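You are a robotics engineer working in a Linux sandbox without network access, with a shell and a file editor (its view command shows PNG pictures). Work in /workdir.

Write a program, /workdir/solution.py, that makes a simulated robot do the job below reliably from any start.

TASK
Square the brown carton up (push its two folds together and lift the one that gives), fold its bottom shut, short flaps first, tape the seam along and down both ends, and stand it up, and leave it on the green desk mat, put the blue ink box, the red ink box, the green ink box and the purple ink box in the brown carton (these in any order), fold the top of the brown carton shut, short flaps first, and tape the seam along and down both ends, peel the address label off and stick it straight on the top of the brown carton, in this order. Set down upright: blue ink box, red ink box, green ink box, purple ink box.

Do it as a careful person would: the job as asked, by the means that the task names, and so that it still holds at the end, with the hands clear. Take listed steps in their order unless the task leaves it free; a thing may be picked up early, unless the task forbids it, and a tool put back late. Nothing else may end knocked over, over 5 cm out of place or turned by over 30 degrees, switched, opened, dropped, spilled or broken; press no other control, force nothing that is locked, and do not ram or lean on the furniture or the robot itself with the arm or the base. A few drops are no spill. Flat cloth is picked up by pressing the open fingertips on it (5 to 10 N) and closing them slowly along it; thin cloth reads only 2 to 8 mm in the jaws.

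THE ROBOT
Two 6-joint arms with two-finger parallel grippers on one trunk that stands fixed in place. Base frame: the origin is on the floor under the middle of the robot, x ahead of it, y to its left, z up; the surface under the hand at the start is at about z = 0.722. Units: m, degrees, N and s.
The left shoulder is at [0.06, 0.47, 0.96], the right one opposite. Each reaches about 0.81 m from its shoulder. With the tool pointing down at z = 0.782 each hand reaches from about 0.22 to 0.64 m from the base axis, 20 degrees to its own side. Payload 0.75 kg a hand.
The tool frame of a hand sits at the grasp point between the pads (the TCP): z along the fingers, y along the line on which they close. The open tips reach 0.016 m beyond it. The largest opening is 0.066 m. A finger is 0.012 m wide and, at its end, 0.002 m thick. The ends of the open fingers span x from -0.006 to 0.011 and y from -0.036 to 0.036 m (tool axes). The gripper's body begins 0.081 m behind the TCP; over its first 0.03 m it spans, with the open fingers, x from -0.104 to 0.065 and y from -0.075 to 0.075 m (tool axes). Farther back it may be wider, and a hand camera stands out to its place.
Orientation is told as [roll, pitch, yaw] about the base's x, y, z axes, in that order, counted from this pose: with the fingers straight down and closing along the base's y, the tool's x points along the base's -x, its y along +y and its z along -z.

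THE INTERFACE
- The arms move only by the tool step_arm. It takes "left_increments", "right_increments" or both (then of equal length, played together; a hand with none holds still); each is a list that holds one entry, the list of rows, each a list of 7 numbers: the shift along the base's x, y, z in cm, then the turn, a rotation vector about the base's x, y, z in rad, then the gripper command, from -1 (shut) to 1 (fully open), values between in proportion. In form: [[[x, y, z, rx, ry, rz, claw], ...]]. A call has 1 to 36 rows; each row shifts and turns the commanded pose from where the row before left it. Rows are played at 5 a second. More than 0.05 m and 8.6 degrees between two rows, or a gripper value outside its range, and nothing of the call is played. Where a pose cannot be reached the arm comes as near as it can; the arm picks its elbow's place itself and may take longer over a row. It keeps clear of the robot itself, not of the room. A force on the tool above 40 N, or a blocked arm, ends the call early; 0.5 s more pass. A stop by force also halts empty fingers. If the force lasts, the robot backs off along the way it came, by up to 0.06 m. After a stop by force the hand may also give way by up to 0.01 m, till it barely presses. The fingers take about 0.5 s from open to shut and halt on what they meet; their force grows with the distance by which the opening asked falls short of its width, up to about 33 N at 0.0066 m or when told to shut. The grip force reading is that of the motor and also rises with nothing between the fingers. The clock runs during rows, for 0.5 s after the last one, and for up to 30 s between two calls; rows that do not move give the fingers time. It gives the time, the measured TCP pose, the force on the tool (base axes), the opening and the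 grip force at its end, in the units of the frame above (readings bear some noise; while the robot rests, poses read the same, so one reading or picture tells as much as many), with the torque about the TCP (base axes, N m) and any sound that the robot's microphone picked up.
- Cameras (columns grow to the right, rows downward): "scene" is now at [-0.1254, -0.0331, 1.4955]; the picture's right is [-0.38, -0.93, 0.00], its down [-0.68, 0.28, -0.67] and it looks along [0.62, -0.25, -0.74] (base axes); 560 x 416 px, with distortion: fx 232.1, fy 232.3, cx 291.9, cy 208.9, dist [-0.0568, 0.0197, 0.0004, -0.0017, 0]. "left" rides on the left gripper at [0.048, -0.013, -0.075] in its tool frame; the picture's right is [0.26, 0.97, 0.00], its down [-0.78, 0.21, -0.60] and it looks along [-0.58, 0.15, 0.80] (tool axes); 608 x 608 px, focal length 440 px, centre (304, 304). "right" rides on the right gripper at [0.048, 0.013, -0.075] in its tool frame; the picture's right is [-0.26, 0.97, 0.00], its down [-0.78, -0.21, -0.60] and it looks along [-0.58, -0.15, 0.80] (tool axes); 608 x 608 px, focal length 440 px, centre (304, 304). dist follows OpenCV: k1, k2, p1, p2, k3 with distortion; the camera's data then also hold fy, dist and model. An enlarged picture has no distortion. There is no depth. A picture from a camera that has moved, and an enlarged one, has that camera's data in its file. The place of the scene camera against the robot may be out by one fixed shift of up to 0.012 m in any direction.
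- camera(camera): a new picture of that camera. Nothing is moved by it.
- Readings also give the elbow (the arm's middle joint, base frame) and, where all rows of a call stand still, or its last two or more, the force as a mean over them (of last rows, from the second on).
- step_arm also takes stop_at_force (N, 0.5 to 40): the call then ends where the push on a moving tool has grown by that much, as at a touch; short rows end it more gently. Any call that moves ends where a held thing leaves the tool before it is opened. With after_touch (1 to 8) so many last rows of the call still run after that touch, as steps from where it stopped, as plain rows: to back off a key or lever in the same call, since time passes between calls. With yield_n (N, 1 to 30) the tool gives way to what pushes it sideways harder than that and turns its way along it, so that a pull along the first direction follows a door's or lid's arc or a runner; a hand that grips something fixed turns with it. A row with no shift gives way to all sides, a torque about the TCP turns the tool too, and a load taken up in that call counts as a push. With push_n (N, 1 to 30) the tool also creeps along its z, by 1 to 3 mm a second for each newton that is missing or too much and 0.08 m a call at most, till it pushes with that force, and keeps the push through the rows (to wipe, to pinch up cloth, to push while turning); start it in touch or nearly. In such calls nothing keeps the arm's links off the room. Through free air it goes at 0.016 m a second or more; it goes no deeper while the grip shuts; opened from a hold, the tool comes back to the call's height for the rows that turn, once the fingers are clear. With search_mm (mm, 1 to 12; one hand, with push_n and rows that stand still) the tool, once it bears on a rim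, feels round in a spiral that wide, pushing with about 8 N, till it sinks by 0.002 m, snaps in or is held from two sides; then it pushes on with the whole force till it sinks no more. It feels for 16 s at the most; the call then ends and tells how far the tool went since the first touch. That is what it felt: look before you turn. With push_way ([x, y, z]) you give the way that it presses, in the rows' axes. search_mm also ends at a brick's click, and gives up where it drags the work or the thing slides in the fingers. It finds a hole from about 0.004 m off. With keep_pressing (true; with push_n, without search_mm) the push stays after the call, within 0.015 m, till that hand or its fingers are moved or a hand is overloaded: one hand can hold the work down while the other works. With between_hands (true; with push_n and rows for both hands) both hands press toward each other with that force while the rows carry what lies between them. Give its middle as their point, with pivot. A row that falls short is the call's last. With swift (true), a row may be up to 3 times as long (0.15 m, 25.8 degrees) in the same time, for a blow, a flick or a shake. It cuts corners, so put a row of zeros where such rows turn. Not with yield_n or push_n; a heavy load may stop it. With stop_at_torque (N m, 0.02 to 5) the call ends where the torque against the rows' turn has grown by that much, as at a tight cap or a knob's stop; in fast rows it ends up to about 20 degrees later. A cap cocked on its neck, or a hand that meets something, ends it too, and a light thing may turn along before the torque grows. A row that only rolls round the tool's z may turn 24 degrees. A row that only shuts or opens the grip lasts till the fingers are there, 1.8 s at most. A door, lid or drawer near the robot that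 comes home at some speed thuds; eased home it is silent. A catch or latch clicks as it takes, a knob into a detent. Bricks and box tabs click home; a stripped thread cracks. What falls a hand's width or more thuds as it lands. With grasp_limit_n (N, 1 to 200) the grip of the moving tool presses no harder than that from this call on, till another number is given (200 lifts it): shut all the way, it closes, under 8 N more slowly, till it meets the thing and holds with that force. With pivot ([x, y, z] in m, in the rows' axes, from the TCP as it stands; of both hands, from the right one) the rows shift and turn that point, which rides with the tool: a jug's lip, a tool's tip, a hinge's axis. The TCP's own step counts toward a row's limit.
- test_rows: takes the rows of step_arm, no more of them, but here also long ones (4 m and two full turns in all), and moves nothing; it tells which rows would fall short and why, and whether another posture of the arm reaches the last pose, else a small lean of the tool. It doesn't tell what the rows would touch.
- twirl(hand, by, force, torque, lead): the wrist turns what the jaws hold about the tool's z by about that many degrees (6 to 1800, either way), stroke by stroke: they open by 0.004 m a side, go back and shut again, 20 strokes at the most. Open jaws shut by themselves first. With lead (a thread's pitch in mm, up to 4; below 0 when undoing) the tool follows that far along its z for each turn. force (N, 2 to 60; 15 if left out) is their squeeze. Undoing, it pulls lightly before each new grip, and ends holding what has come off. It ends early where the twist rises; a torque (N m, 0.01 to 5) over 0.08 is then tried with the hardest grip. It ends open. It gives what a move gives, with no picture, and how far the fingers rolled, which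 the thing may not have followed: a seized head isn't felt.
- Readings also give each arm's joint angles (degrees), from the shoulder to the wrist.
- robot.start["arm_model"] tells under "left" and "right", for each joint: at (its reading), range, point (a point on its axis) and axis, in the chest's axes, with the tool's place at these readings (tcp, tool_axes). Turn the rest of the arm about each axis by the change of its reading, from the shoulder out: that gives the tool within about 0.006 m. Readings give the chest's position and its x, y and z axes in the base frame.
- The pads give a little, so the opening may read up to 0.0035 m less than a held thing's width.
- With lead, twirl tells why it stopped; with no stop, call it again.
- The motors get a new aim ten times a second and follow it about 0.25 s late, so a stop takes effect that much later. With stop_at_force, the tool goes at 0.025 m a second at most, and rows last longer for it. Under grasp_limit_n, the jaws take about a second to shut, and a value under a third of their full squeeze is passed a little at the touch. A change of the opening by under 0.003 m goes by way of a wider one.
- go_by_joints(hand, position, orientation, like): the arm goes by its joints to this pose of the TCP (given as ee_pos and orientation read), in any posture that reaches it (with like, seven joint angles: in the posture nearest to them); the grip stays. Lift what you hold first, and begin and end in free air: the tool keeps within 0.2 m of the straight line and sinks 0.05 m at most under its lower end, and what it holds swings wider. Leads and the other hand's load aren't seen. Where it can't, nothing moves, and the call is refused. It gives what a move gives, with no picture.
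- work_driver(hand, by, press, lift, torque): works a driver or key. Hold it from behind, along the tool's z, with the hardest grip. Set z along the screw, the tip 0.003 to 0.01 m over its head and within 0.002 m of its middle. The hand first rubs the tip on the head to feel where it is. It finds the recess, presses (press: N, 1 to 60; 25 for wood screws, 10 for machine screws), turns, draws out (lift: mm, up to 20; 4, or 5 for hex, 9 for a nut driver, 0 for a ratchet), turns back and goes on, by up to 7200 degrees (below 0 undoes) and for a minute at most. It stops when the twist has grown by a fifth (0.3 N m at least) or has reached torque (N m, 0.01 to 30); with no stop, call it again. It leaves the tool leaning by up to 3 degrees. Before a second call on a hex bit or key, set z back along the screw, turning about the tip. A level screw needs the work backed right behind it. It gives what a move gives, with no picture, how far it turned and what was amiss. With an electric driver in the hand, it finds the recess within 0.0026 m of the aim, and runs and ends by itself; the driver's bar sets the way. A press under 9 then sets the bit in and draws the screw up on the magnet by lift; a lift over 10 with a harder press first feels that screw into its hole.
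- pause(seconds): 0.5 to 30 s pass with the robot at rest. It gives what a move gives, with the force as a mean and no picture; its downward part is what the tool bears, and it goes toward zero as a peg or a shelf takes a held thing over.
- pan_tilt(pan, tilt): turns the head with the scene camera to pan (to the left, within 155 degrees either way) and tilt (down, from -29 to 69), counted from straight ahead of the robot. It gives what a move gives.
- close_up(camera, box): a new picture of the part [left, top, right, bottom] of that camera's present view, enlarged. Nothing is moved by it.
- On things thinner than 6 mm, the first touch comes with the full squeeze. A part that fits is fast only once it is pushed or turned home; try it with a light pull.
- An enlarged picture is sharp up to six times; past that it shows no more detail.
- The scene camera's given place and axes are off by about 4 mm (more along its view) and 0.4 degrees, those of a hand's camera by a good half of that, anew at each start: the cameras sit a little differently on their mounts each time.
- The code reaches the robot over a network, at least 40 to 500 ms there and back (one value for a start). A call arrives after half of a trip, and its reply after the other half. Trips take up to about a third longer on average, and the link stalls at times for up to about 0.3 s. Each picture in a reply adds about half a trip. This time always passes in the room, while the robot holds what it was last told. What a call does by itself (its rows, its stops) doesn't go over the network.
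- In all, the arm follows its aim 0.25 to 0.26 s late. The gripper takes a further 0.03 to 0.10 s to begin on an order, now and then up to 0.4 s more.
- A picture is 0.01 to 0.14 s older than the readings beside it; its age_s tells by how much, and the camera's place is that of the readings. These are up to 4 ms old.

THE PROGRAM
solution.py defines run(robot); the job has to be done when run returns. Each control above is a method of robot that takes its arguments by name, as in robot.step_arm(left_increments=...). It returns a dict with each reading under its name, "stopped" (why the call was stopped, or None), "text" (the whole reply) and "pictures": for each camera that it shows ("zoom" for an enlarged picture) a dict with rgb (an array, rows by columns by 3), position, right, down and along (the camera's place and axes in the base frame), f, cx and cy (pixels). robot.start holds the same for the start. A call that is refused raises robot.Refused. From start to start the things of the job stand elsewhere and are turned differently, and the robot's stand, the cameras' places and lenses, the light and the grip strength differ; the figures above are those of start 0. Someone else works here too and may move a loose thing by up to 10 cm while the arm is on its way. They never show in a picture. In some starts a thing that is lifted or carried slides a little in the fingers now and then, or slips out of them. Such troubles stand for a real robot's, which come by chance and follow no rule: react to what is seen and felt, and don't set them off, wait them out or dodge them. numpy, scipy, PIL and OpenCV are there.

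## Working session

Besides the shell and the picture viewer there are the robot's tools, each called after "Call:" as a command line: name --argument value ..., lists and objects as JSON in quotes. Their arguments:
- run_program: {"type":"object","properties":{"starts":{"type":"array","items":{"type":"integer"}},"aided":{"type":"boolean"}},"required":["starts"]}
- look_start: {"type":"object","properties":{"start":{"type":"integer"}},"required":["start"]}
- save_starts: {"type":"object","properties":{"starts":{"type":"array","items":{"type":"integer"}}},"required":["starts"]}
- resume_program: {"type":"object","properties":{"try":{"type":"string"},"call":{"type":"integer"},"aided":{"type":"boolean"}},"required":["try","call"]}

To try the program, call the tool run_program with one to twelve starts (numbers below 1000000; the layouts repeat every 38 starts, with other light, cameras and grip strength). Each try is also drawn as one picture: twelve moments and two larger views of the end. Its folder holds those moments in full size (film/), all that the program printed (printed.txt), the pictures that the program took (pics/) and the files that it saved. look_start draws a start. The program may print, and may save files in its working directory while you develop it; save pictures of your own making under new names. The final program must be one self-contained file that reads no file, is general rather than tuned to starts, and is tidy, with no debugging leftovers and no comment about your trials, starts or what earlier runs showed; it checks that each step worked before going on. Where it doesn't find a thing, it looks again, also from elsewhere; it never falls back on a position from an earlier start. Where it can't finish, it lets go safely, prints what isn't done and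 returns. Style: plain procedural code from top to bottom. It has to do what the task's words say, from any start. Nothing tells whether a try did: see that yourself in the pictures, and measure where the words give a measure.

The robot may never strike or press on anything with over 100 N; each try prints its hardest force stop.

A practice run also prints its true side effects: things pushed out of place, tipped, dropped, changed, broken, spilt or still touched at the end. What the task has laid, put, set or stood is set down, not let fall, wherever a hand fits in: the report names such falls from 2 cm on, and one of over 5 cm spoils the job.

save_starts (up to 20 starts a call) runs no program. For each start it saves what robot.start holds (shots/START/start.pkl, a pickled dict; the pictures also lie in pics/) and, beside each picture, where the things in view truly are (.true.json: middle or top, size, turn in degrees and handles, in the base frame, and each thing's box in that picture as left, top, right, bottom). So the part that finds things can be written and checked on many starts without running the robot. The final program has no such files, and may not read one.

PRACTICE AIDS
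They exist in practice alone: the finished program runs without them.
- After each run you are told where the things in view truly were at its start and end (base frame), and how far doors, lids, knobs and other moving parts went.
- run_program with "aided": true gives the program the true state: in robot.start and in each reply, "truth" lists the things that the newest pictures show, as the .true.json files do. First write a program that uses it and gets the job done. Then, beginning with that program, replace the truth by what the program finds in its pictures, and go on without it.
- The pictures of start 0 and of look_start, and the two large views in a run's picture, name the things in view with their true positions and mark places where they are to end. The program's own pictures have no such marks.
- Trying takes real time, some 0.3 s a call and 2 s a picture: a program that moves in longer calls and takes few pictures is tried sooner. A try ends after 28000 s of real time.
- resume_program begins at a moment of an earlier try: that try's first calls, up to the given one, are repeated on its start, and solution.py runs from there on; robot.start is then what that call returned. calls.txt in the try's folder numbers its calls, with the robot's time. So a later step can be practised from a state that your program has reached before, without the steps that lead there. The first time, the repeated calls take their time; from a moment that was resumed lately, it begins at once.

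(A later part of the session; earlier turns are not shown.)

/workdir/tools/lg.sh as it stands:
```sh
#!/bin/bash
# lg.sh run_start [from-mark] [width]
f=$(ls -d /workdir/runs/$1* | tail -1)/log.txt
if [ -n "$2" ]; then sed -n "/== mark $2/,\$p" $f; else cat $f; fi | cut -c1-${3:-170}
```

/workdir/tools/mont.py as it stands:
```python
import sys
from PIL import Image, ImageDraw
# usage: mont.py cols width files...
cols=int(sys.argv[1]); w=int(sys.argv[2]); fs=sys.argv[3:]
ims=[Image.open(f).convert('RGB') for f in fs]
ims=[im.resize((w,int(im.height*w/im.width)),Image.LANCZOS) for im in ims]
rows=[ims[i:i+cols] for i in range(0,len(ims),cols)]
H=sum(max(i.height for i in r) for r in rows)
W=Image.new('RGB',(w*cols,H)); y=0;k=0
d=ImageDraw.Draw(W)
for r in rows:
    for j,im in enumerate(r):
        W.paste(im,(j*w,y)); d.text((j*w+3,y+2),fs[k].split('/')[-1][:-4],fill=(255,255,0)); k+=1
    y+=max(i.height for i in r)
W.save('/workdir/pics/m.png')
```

```bash
cd /workdir && bash tools/lg.sh 064_start52 spread 220 | tail -12; grep -h '!!' runs/064*/log.txt | grep -v 'rip\|snap' | cut -c1-200
```

```text
== mark spread call 417 t 864.8
417 choose path_to_ink l(0,30,0.066) r1.00 0s
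420 red ink box 292 215 751 err 1 2 0 y0 tilt0
428 choose set_ink_down l(267 75 751,270,0.085) r0.93 0s
438 red ink box 262 75 751 err -1 -2 -1 y-0 tilt4
438 choose path_to_ink r(2,0,0.066) r1.00 0s
443 red ink box 261 76 751 err -2 -1 -1 y0 tilt4
  !! 447 step_arm stopped in row 4 (right hand): the held thing left the tool; the commanded pose is now the measured one
448 carton 388 -139 -36 err 2 0 2 y0.6 t0 skew 90/90 flaps -52 -64 -55 -71 / - -68 -56 -72 (- 90 90 90) q 61 2 1 x1
448 choose set_ink_down r(371 -93 760,53.5,0.17) r0.88 0s
FAIL Stuck('a place is out of reach') ['pack_inks:69', 'pack_ink:60', 'set_ink_down:91', 'move:112', 'move_both:107']
  !! 238 step_arm stopped in row 1 (left hand): the force on the tool passed its limit at 40 N (the readings are from after the stop); the commanded pose is now the measured one
  !! 833 step_arm stopped in row 2 (left hand): the arm was blocked; the commanded pose is now the measured one
  !! 851 step_arm stopped in row 2 (left hand): the arm was blocked; the commanded pose is now the measured one
  !! 870 step_arm stopped in row 2 (left hand): the arm was blocked; the commanded pose is now the measured one
  !! 698 step_arm right hand out of reach, approached as far as the arm can: row 3 (row 3: the arm would meet the robot's body; short by 0.008 m and 0.0 degrees)
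  !! 813 step_arm stopped in row 2 (left hand): the arm was blocked; the commanded pose is now the measured one
  !! 833 step_arm stopped in row 2 (right hand): the force on the tool passed its limit at 40 N (the readings are from after the stop); the commanded pose is now the measured one
  !! 855 step_arm stopped in row 2 (left hand): the arm was blocked; the commanded pose is now the measured one
  !! 447 step_arm stopped in row 4 (right hand): the held thing left the tool; the commanded pose is now the measured one
  !! 167 step_arm left hand out of reach, approached as far as the arm can: row 30 (row 30: the arm can't take that pose from this posture; short by 0.007 m and 2.0 degrees)
  !! 177 step_arm stopped in row 2 (left hand): the force on the tool passed its limit at 40 N (the readings are from after the stop); the commanded pose is now the measured one
  !! 202 step_arm right hand out of reach, approached as far as the arm can: row 18 (row 18: the arm can't take that pose from this posture; short by 0.013 m and 3.0 degrees)
```

```bash
cd /workdir && bash tools/lg.sh 064_start44 yaw 150 | sed -n '2,9p'; bash tools/lg.sh 064_start59 yaw 150 | sed -n '2,8p'; bash tools/lg.sh 064_start72 yaw 150 | sed -n '2,8p'; bash tools/lg.sh 064_start46 yaw 150 | sed -n '2,8p'; python3 tools/mont.py 3 520 runs/064_start44/s*_240_flaps.png runs/064_start59/s*_297_flaps.png runs/064_start72/s*_262_flaps.png runs/064_start52/s*_443_right.png runs/064_start52/s*_438_right.png  runs/064_start52/s*fail.png
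```

```text
218 choose bend_flaps l(50,20,1) r1.00 r(50,0,-1) r1.00 0s
221 carton 406 -121 -34 err -3 2 -1 y1.1 t0 skew 88/91 flaps 90 0 89 0 / 87 -1 86 -1 (- - - 0) q 86 3 1 x1
227 flaps l e 11 6 1 F -10 10 -1 | r e 1 1 0 F -6 -6 1 | 414 -120 848 y-35 up 0 0 -90 s90.4 87 4 86 2
230 flaps l e 8 7 0 F -3 12 2 | r e 1 -1 1 F -8 -8 2 | 414 -120 848 y-35 up 0 0 -90 s91.2 87 28 86 31
233 flaps l e -33 -20 4 F -12 14 4 | r e 1 3 6 F -6 -7 7 | 415 -111 848 y-33 up 0 0 -90 s89.6 87 46 86 47
236 flaps l e -8 -6 20 F -20 23 18 | r e 13 0 24 F -6 -11 23 | 432 -109 848 y-36 up 0 0 -90 s92.2 88 49 88 49
  !! 238 step_arm stopped in row 1 (left hand): the force on the tool passed its limit at 40 N (the readings are from after the stop); the commanded p
240 flaps l e 1 1 1 F 1 0 2 | r e 0 0 1 F 0 0 2 | 438 -109 848 y-37 up 0 1 -89 s92.6 89 49 88 47
278 choose bend_flaps l(50,20,1) r1.00 r(50,20,1) r1.00 0s
281 carton 403 -118 -35 err -2 3 -1 y0.9 t0 skew 90/92 flaps 90 0 88 0 / 86 -1 86 -1 (- 2 - -) q 88 3 0 x1
284 flaps l e 8 5 0 F -9 10 0 | r e -1 -2 0 F -7 -4 0 | 407 -117 849 y-34 up 0 0 -90 s89.2 86 2 86 2
287 flaps l e 11 8 2 F 0 11 2 | r e 2 -1 1 F -8 -9 3 | 410 -113 848 y-32 up 0 0 -90 s88.6 86 27 86 28
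290 flaps l e -28 -19 1 F -7 9 2 | r e 0 4 5 F -6 -5 4 | 408 -105 848 y-27 up 0 0 -90 s89.1 88 49 87 56
293 flaps l e -4 -5 16 F -17 20 17 | r e 10 1 21 F -9 -9 24 | 424 -102 848 y-32 up 0 0 -90 s91.9 88 55 89 60
297 flaps l e 3 -3 22 F -10 16 22 | r e 15 2 27 F -4 -8 31 | 430 -102 848 y-34 up 0 0 -90 s92.6 89 57 89 63
241 choose bend_flaps l(50,35,1) r1.00 r(50,0,1) r1.00 0s
244 carton 436 -121 -34 err -3 1 -1 y1.1 t0 skew 89/91 flaps 90 0 88 0 / 86 -1 86 0 (- 0 - -) q 88 2 1 x1
249 flaps l e 8 6 -1 F -8 9 0 | r e 0 -1 0 F -6 -4 0 | 439 -120 849 y-34 up 0 0 -90 s89.7 86 3 86 1
252 flaps l e 16 11 3 F -3 13 2 | r e 1 -2 0 F -8 -10 1 | 439 -121 848 y-34 up 0 0 -90 s89.6 86 29 86 18
255 flaps l e -15 -11 1 F -5 12 2 | r e 1 2 3 F -8 -8 1 | 434 -122 848 y-31 up 0 0 -90 s90.7 88 56 88 68
258 flaps l e -13 -11 17 F -16 18 15 | r e 11 1 20 F -6 -10 21 | 448 -117 848 y-33 up 0 0 -90 s91.9 89 60 89 67
262 flaps l e -7 -10 22 F -12 14 18 | r e 15 0 26 F -2 -8 25 | 453 -118 848 y-35 up 0 0 -90 s92.3 89 62 89 70
201 choose bend_flaps l(50,20,1) r1.00 r(50,20,1) r1.00 0s
204 carton 385 -118 -34 err -3 2 -1 y1.1 t0 skew 89/91 flaps 87 0 88 0 / 87 0 86 0 (- 0 - -) q 87 2 2 x1
211 flaps l e 10 6 0 F -1 4 0 | r e 1 -1 1 F -6 -4 1 | 389 -116 849 y-34 up 0 0 -90 s88.0 87 3 86 2
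214 flaps l e 9 4 2 F -1 12 1 | r e 1 -1 -1 F -6 -10 3 | 389 -117 848 y-34 up 0 0 -90 s88.1 87 33 87 29
217 flaps l e -6 -4 3 F -2 11 2 | r e -1 2 1 F -8 -9 2 | 385 -117 848 y-31 up 0 0 -90 s88.5 88 59 88 63
220 flaps l e -6 -3 2 F -2 8 4 | r e 0 2 2 F -8 -4 3 | 387 -115 848 y-31 up 0 0 -90 s89.0 89 83 89 85
224 flaps l e -4 -4 3 F -2 6 9 | r e 0 2 2 F -6 -4 7 | 387 -115 848 y-31 up 0 0 -90 s88.8 90 90 90 90Traceback (most recent call last):
  File "/workdir/tools/mont.py", line 5, in <module>
    ims=[Image.open(f).convert('RGB') for f in fs]
         ~~~~~~~~~~^^^
    fp = builtins.open(filename, "rb")
FileNotFoundError: [Errno 2] No such file or directory: 'runs/064_start52/s*_438_right.png'
```

View /workdir/pics/m.png

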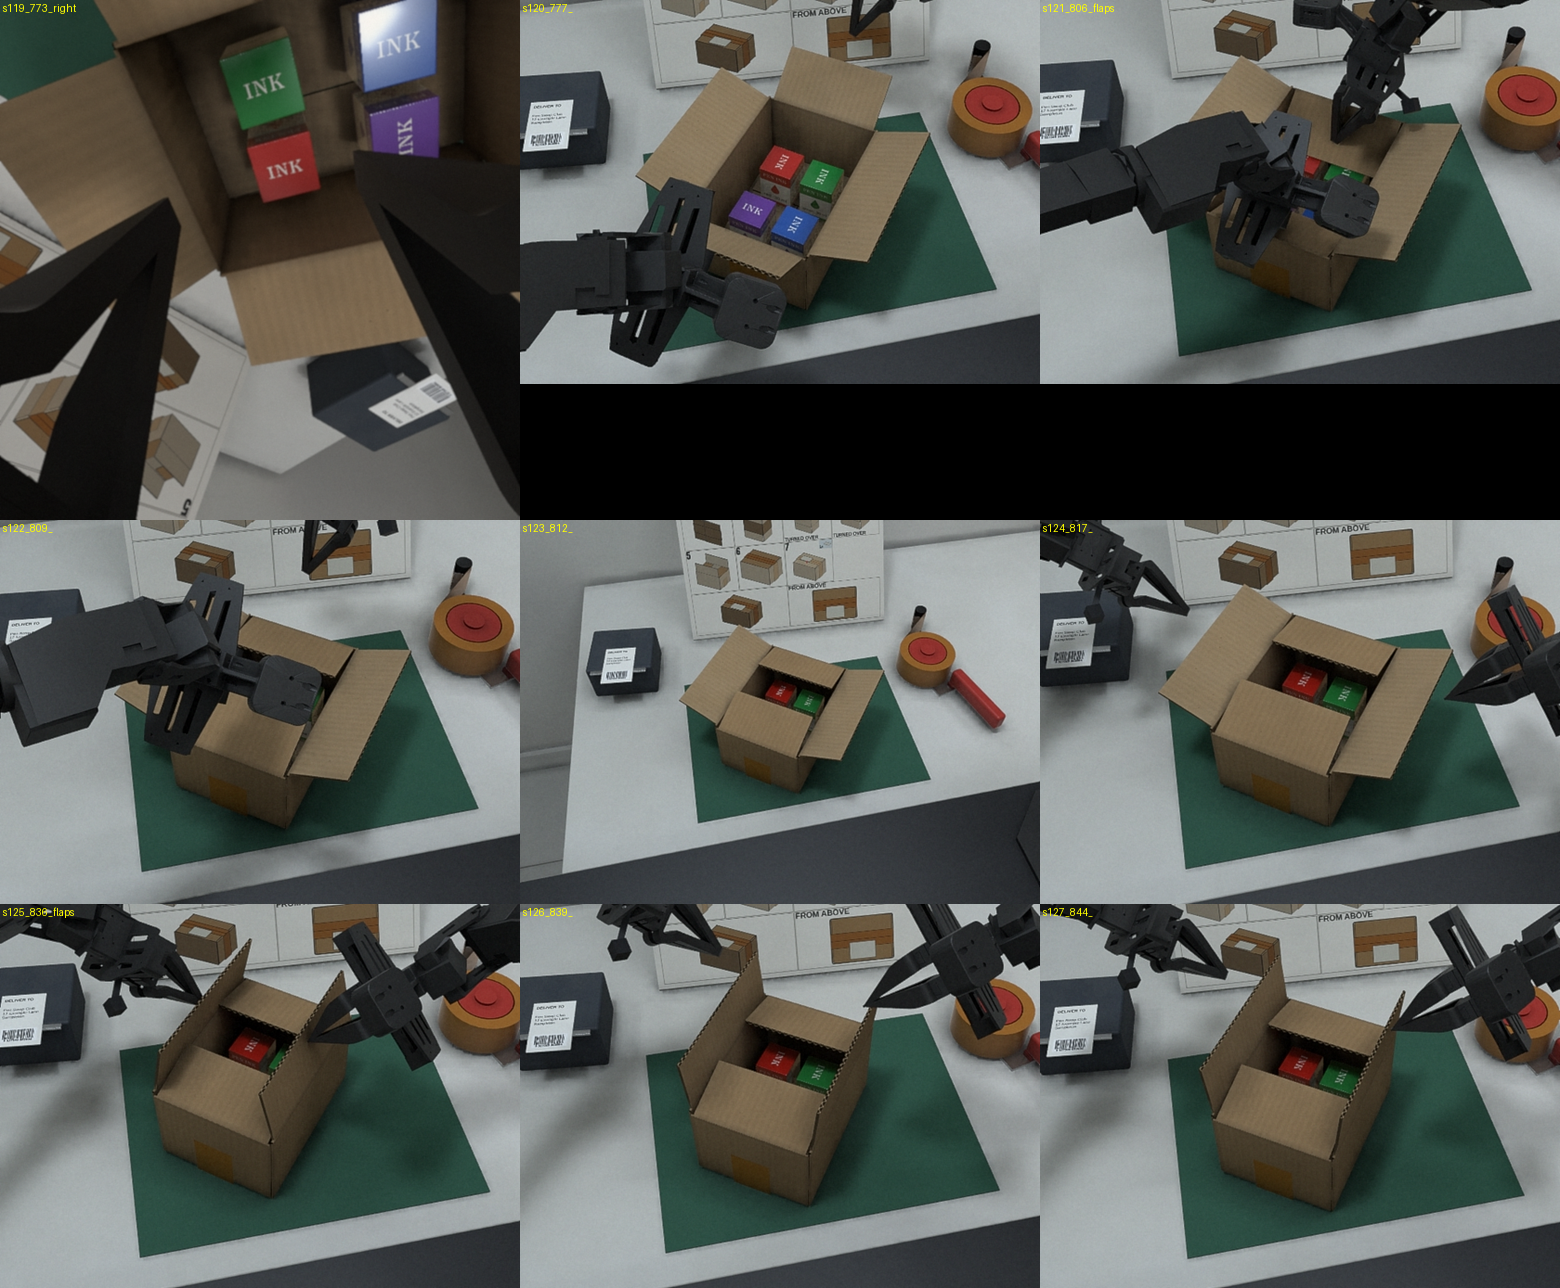

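```bash
cd /workdir && bash tools/lg.sh 064_start40 survey 110 | grep 'set_ink\|folds' | tail -16 | cut -d' ' -f1,3-8 | tr '\n' ';'; echo; cat tools/dry.py tools/dryall.sh; python3 tools/mont.py 2 560 runs/064_start40/s*fail.png runs/064_start44/s*_240_flaps.png
```

```text
81 set_ink_down l(374 236 751,0,0.085) r0.92 0s;87 path_to_folds None 0s;96 path_to_folds l(45,-90,0) r0.45 r(30,90,0) r1.00 0s;96 path_to_folds l(45,-90,0) r0.45 r(30,90,0) r1.00 0s;104 set_ink_down l(385 236 751,0,0.085) r0.93 0s;120 set_ink_down l(462 176 751,-45,0.085) r0.92 0s;126 path_to_folds l(45,-90,0) r0.45 r(30,90,0) r1.00 0s;133 set_ink_down l(385 236 751,0,0.085) r0.93 0s;142 path_to_folds l(45,-90,0) r0.45 r(30,90,0) r1.00 0s;149 set_ink_down l(385 236 751,0,0.085) r0.93 0s;155 path_to_folds l(45,-90,0) r0.45 r(30,90,0) r1.00 0s;162 set_ink_down l(385 236 751,0,0.085) r0.93 0s;168 path_to_folds l(45,-90,0) r0.45 r(30,90,0) r1.00 0s;177 set_ink_down l(385 236 751,0,0.085) r0.92 0s;184 path_to_folds l(45,-90,0) r0.45 r(30,90,0) r1.00 0s;193 set_ink_down l(385 236 751,0,0.085) r0.93 0s;
"dry run of the whole plan on ideal arms without vision: dry.py layouts.. [-v]"
import sys,os,glob,pickle,json,io,time,traceback
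sys.path.insert(0,'/workdir/dev'); os.makedirs('/tmp/dry',exist_ok=True); os.chdir('/tmp/dry')
import harness as H, numpy as np
from harness import *
V='-v' in sys.argv
class Fake:
    class Refused(Exception): pass
    t=0
    def __getattr__(s,name):
        def f(**kw):
            r=dict(W.reading); r['stopped']=None; r.pop('heard',None); D.n+=1
            s.t+=.3+kw.get('seconds',.5)+max([len(v[0])/5 for k,v in kw.items() if 'increments' in k]+[0])
            for h in HANDS:
                q=W.arm[h].q
                if name=='go_by_joints' and kw['hand']==h: q=np.delete(kw['like'],2)*JOINT_SIGN[h]
                r[h+'_joint angles']=np.insert(q*JOINT_SIGN[h],2,0); r[h+'_finger_gap']=W.arm[h].gap
            r['clock']=round(s.t+time.process_time()-s.c0)
            return r
        return f
def layout(s):
    T={}
    for f in glob.glob(f'/workdir/shots/{s}/pics/*.true.json'):
        t=json.load(open(f)); T.update({x['name']:x for x in (t if isinstance(t,list) else t['things'])})
    load('057_start8','survey'); W.robot=Fake(); W.robot.c0=time.process_time(); D.n=0
    m=np.array(T['green desk mat']['top']); d=m-W.mat; W.mat,W.mat_yaw=m,0; W.blocks['sheet'][0].centre+=d
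    W.desk_front,W.desk_left=m[0]-.19,m[1]+.406
    if 'brown carton' not in T:
        i=T['brown carton inside']; T['brown carton']=dict(centre=np.array(i['top'])+.05*heading(i['yaw']+90),yaw=i['yaw'])
    th=lambda k,o=0:Record(p=np.array(T[k]['centre']),R=turn(Z,T[k]['yaw']+o))
    def search(what,*a):
        if 'flat' in what: c=th('brown carton'); return resting(Record(skew=2.,flaps=np.zeros((2,4))),c.p,c.R@turn(X,-90))
        if 'gun' in what: return th('red tape gun') if 'red tape gun' in T else Record(p=m+[.04,-.32,.027],R=np.eye(3))
        if 'label' in what: return th('address label',90) if 'address label' in T else Record(p=m+[.11,.3,.073],R=np.eye(3))
        n=what.split()[1]
        if n in W.inks: return W.inks[n]
        if n+' ink box' in T: return th(n+' ink box')
        return Record(p=max(free_places(.04),key=lambda p:min(dist(p,t['centre']) for k,t in T.items() if 'ink' in k)*(p[1]>m[1]+.25)),R=np.eye(3))
    H.search=search; H.find_desk_edges=lambda v:(W.desk_front,W.desk_left); W.blocks['unknown']=[]
    for n in INKS: del W.blocks[n]
    H.survey()
def see_carton(flaps=(),others=(),**k):
    if others and W.carton.skew==2: W.carton.skew=88.; know_carton(W.carton)
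def pushed(goal): know_carton(goal); W.robot.t+=40; return False
H.see_carton=see_carton; H.push_flat_carton=pushed; H.holds_ink=H.holds_gun=H.shows_tape=lambda *a:True; H.look=H.hand_look=lambda *a:None; H.label_over_carton=lambda g:g
H._wrap('choose',H._chosen)
for s in ([int(a) for a in sys.argv[1:] if a!='-v'] or range(38)) if __name__=='__main__' else ():
    D.log=sys.stdout if V else io.StringIO(); layout(s); out=[]
    for name,f in H.plan():
        try: t0=W.reading['clock'] if out else 0; f(); wait(.5); out.append(f"{name}{W.reading['clock']-t0}"); L('==',name)
        except Stuck as e:
            out=[f"FAIL {name} {e}",*[f'{t.name}:{t.lineno}' for t in traceback.extract_tb(e.__traceback__)[1:] if t.name not in('g','<lambda>')]]
            if not V: out+=['\n']+[l[:260] for l in D.log.getvalue().split('\n')[-3:] if 'why' in l]
            break
    print(s,W.reading['clock'],*(out if V or 'FAIL' in out[0] or len(sys.argv)==2 else ()),flush=True)
cd /workdir; (python3 tools/dry.py $(seq 0 2 37) > /tmp/d0.txt 2>&1 & python3 tools/dry.py $(seq 1 2 37) > /tmp/d1.txt 2>&1; wait); sort -n /tmp/d0.txt /tmp/d1.txt | grep -v 'FAIL\|why' | grep . | tr '\n' ';'; echo; grep -h -A1 FAIL /tmp/d0.txt /tmp/d1.txt | grep 'FAIL\|why' | cut -c1-200 | head -${1:-24}; date
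```

View /workdir/pics/m.png

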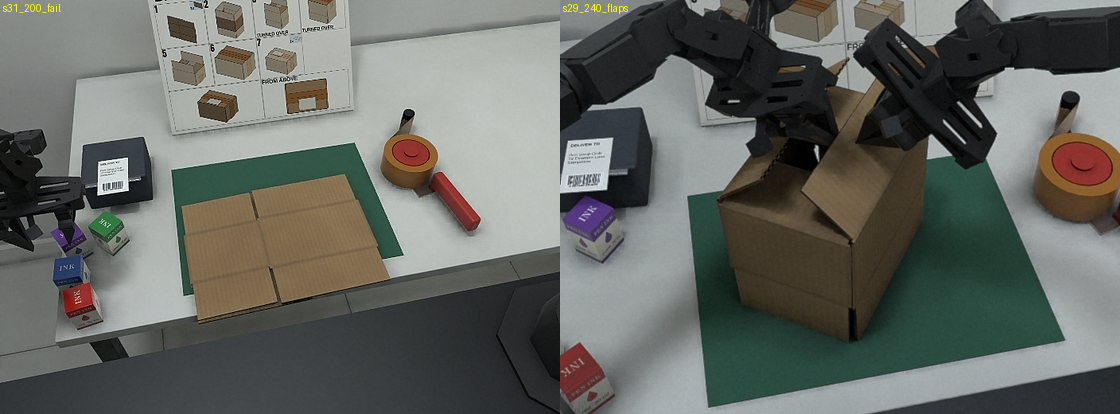

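```bash
cd /workdir && bash tools/lg.sh 064_start59 survey 170 | sed -n '1,/== mark up/p' | tail -26 | sed -e 's/ flaps.* q / q /'; grep -B3 '698 step_arm' runs/064_start46/log.txt | cut -c1-100; bash tools/lg.sh 064_start72 survey 170 | sed -n '1,/== mark square/p' | grep -c path_to_folds
```

```text
139 choose set_ink_down l(374 138 751,0,0.085) r0.93 0s
149 purple ink box 372 140 751 err 2 0 0 y1 tilt0
149 choose push_flat_carton None 0s
149 choose push_flat_carton r(626 -204 722,-348 -938 0,0.09,38,90) r1.00 0s
152 carton 394 -193 -35 err 3 -2 0 y-0.2 t0 skew 2/2 q 98 1 1 x1
155 ground {'r': 9.0}
158 carton 402 -153 -69 err 2 -1 0 y-0.3 t0 skew 2/2 q 98 1 1 x1
158 choose path_to_folds l(49,-90,0) r0.24 r(25,90,0) r1.00 0s
158 choose push_flat_carton None 0s
158 choose push_flat_carton r(578 -261 722,-807 -590 0,0.09,38,90) r0.94 0s
160 carton 401 -153 -68 err 2 0 0 y0.0 t0 skew 2/2 q 98 1 1 x1
163 ground {'r': 8.2}
166 carton 376 -149 -91 err 1 0 0 y-0.0 t0 skew 2/2 q 98 1 1 x1
166 choose path_to_folds l(41,90,0) r0.57 r(30,90,0) r1.00 0s
166 choose path_to_folds l(41,90,0) r0.57 r(30,90,0) r1.00 0s
  !! 167 step_arm left hand out of reach, approached as far as the arm can: row 30 (row 30: the arm can't take that pose from this posture; short by 0.007 m and 2.0 degre
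171 carton 376 -149 -91 err 2 -1 0 y0.1 t0 skew 2/2 q 98 1 1 x1
174 ground {'l': 1.6, 'r': 2.3}
  !! 177 step_arm stopped in row 2 (left hand): the force on the tool passed its limit at 40 N (the readings are from after the stop); the commanded pose is now the measu
198 carton 379 -169 -93 err 3 -2 0 y0.0 t0 skew 91/90 q 97 1 0 x2
== mark square call 199 t 384.6
199 choose carry l(56,10,0.012) r1.00 r(56,-10,0.012) r1.00 1s
  !! 202 step_arm right hand out of reach, approached as far as the arm can: row 18 (row 18: the arm can't take that pose from this posture; short by 0.013 m and 3.0 degr
204 carton 379 -170 -93 err 2 -3 0 y0.0 t0 skew 91/90 q 97 1 0 x1
221 carton 412 -115 -72 err 3 1 -1 y1.0 t0 skew 85/86 q 92 3 8 x3
== mark up call 222 t 424.9
== mark spread call 692 t 1563.3
692 choose path_to_ink r(1,0,0.066) r0.89 0s
695 blue ink box 243 92 751 err -2 2 0 y0 tilt0
  !! 698 step_arm right hand out of reach, approached as far as the arm can: row 3 (row 3: the arm w
4
```

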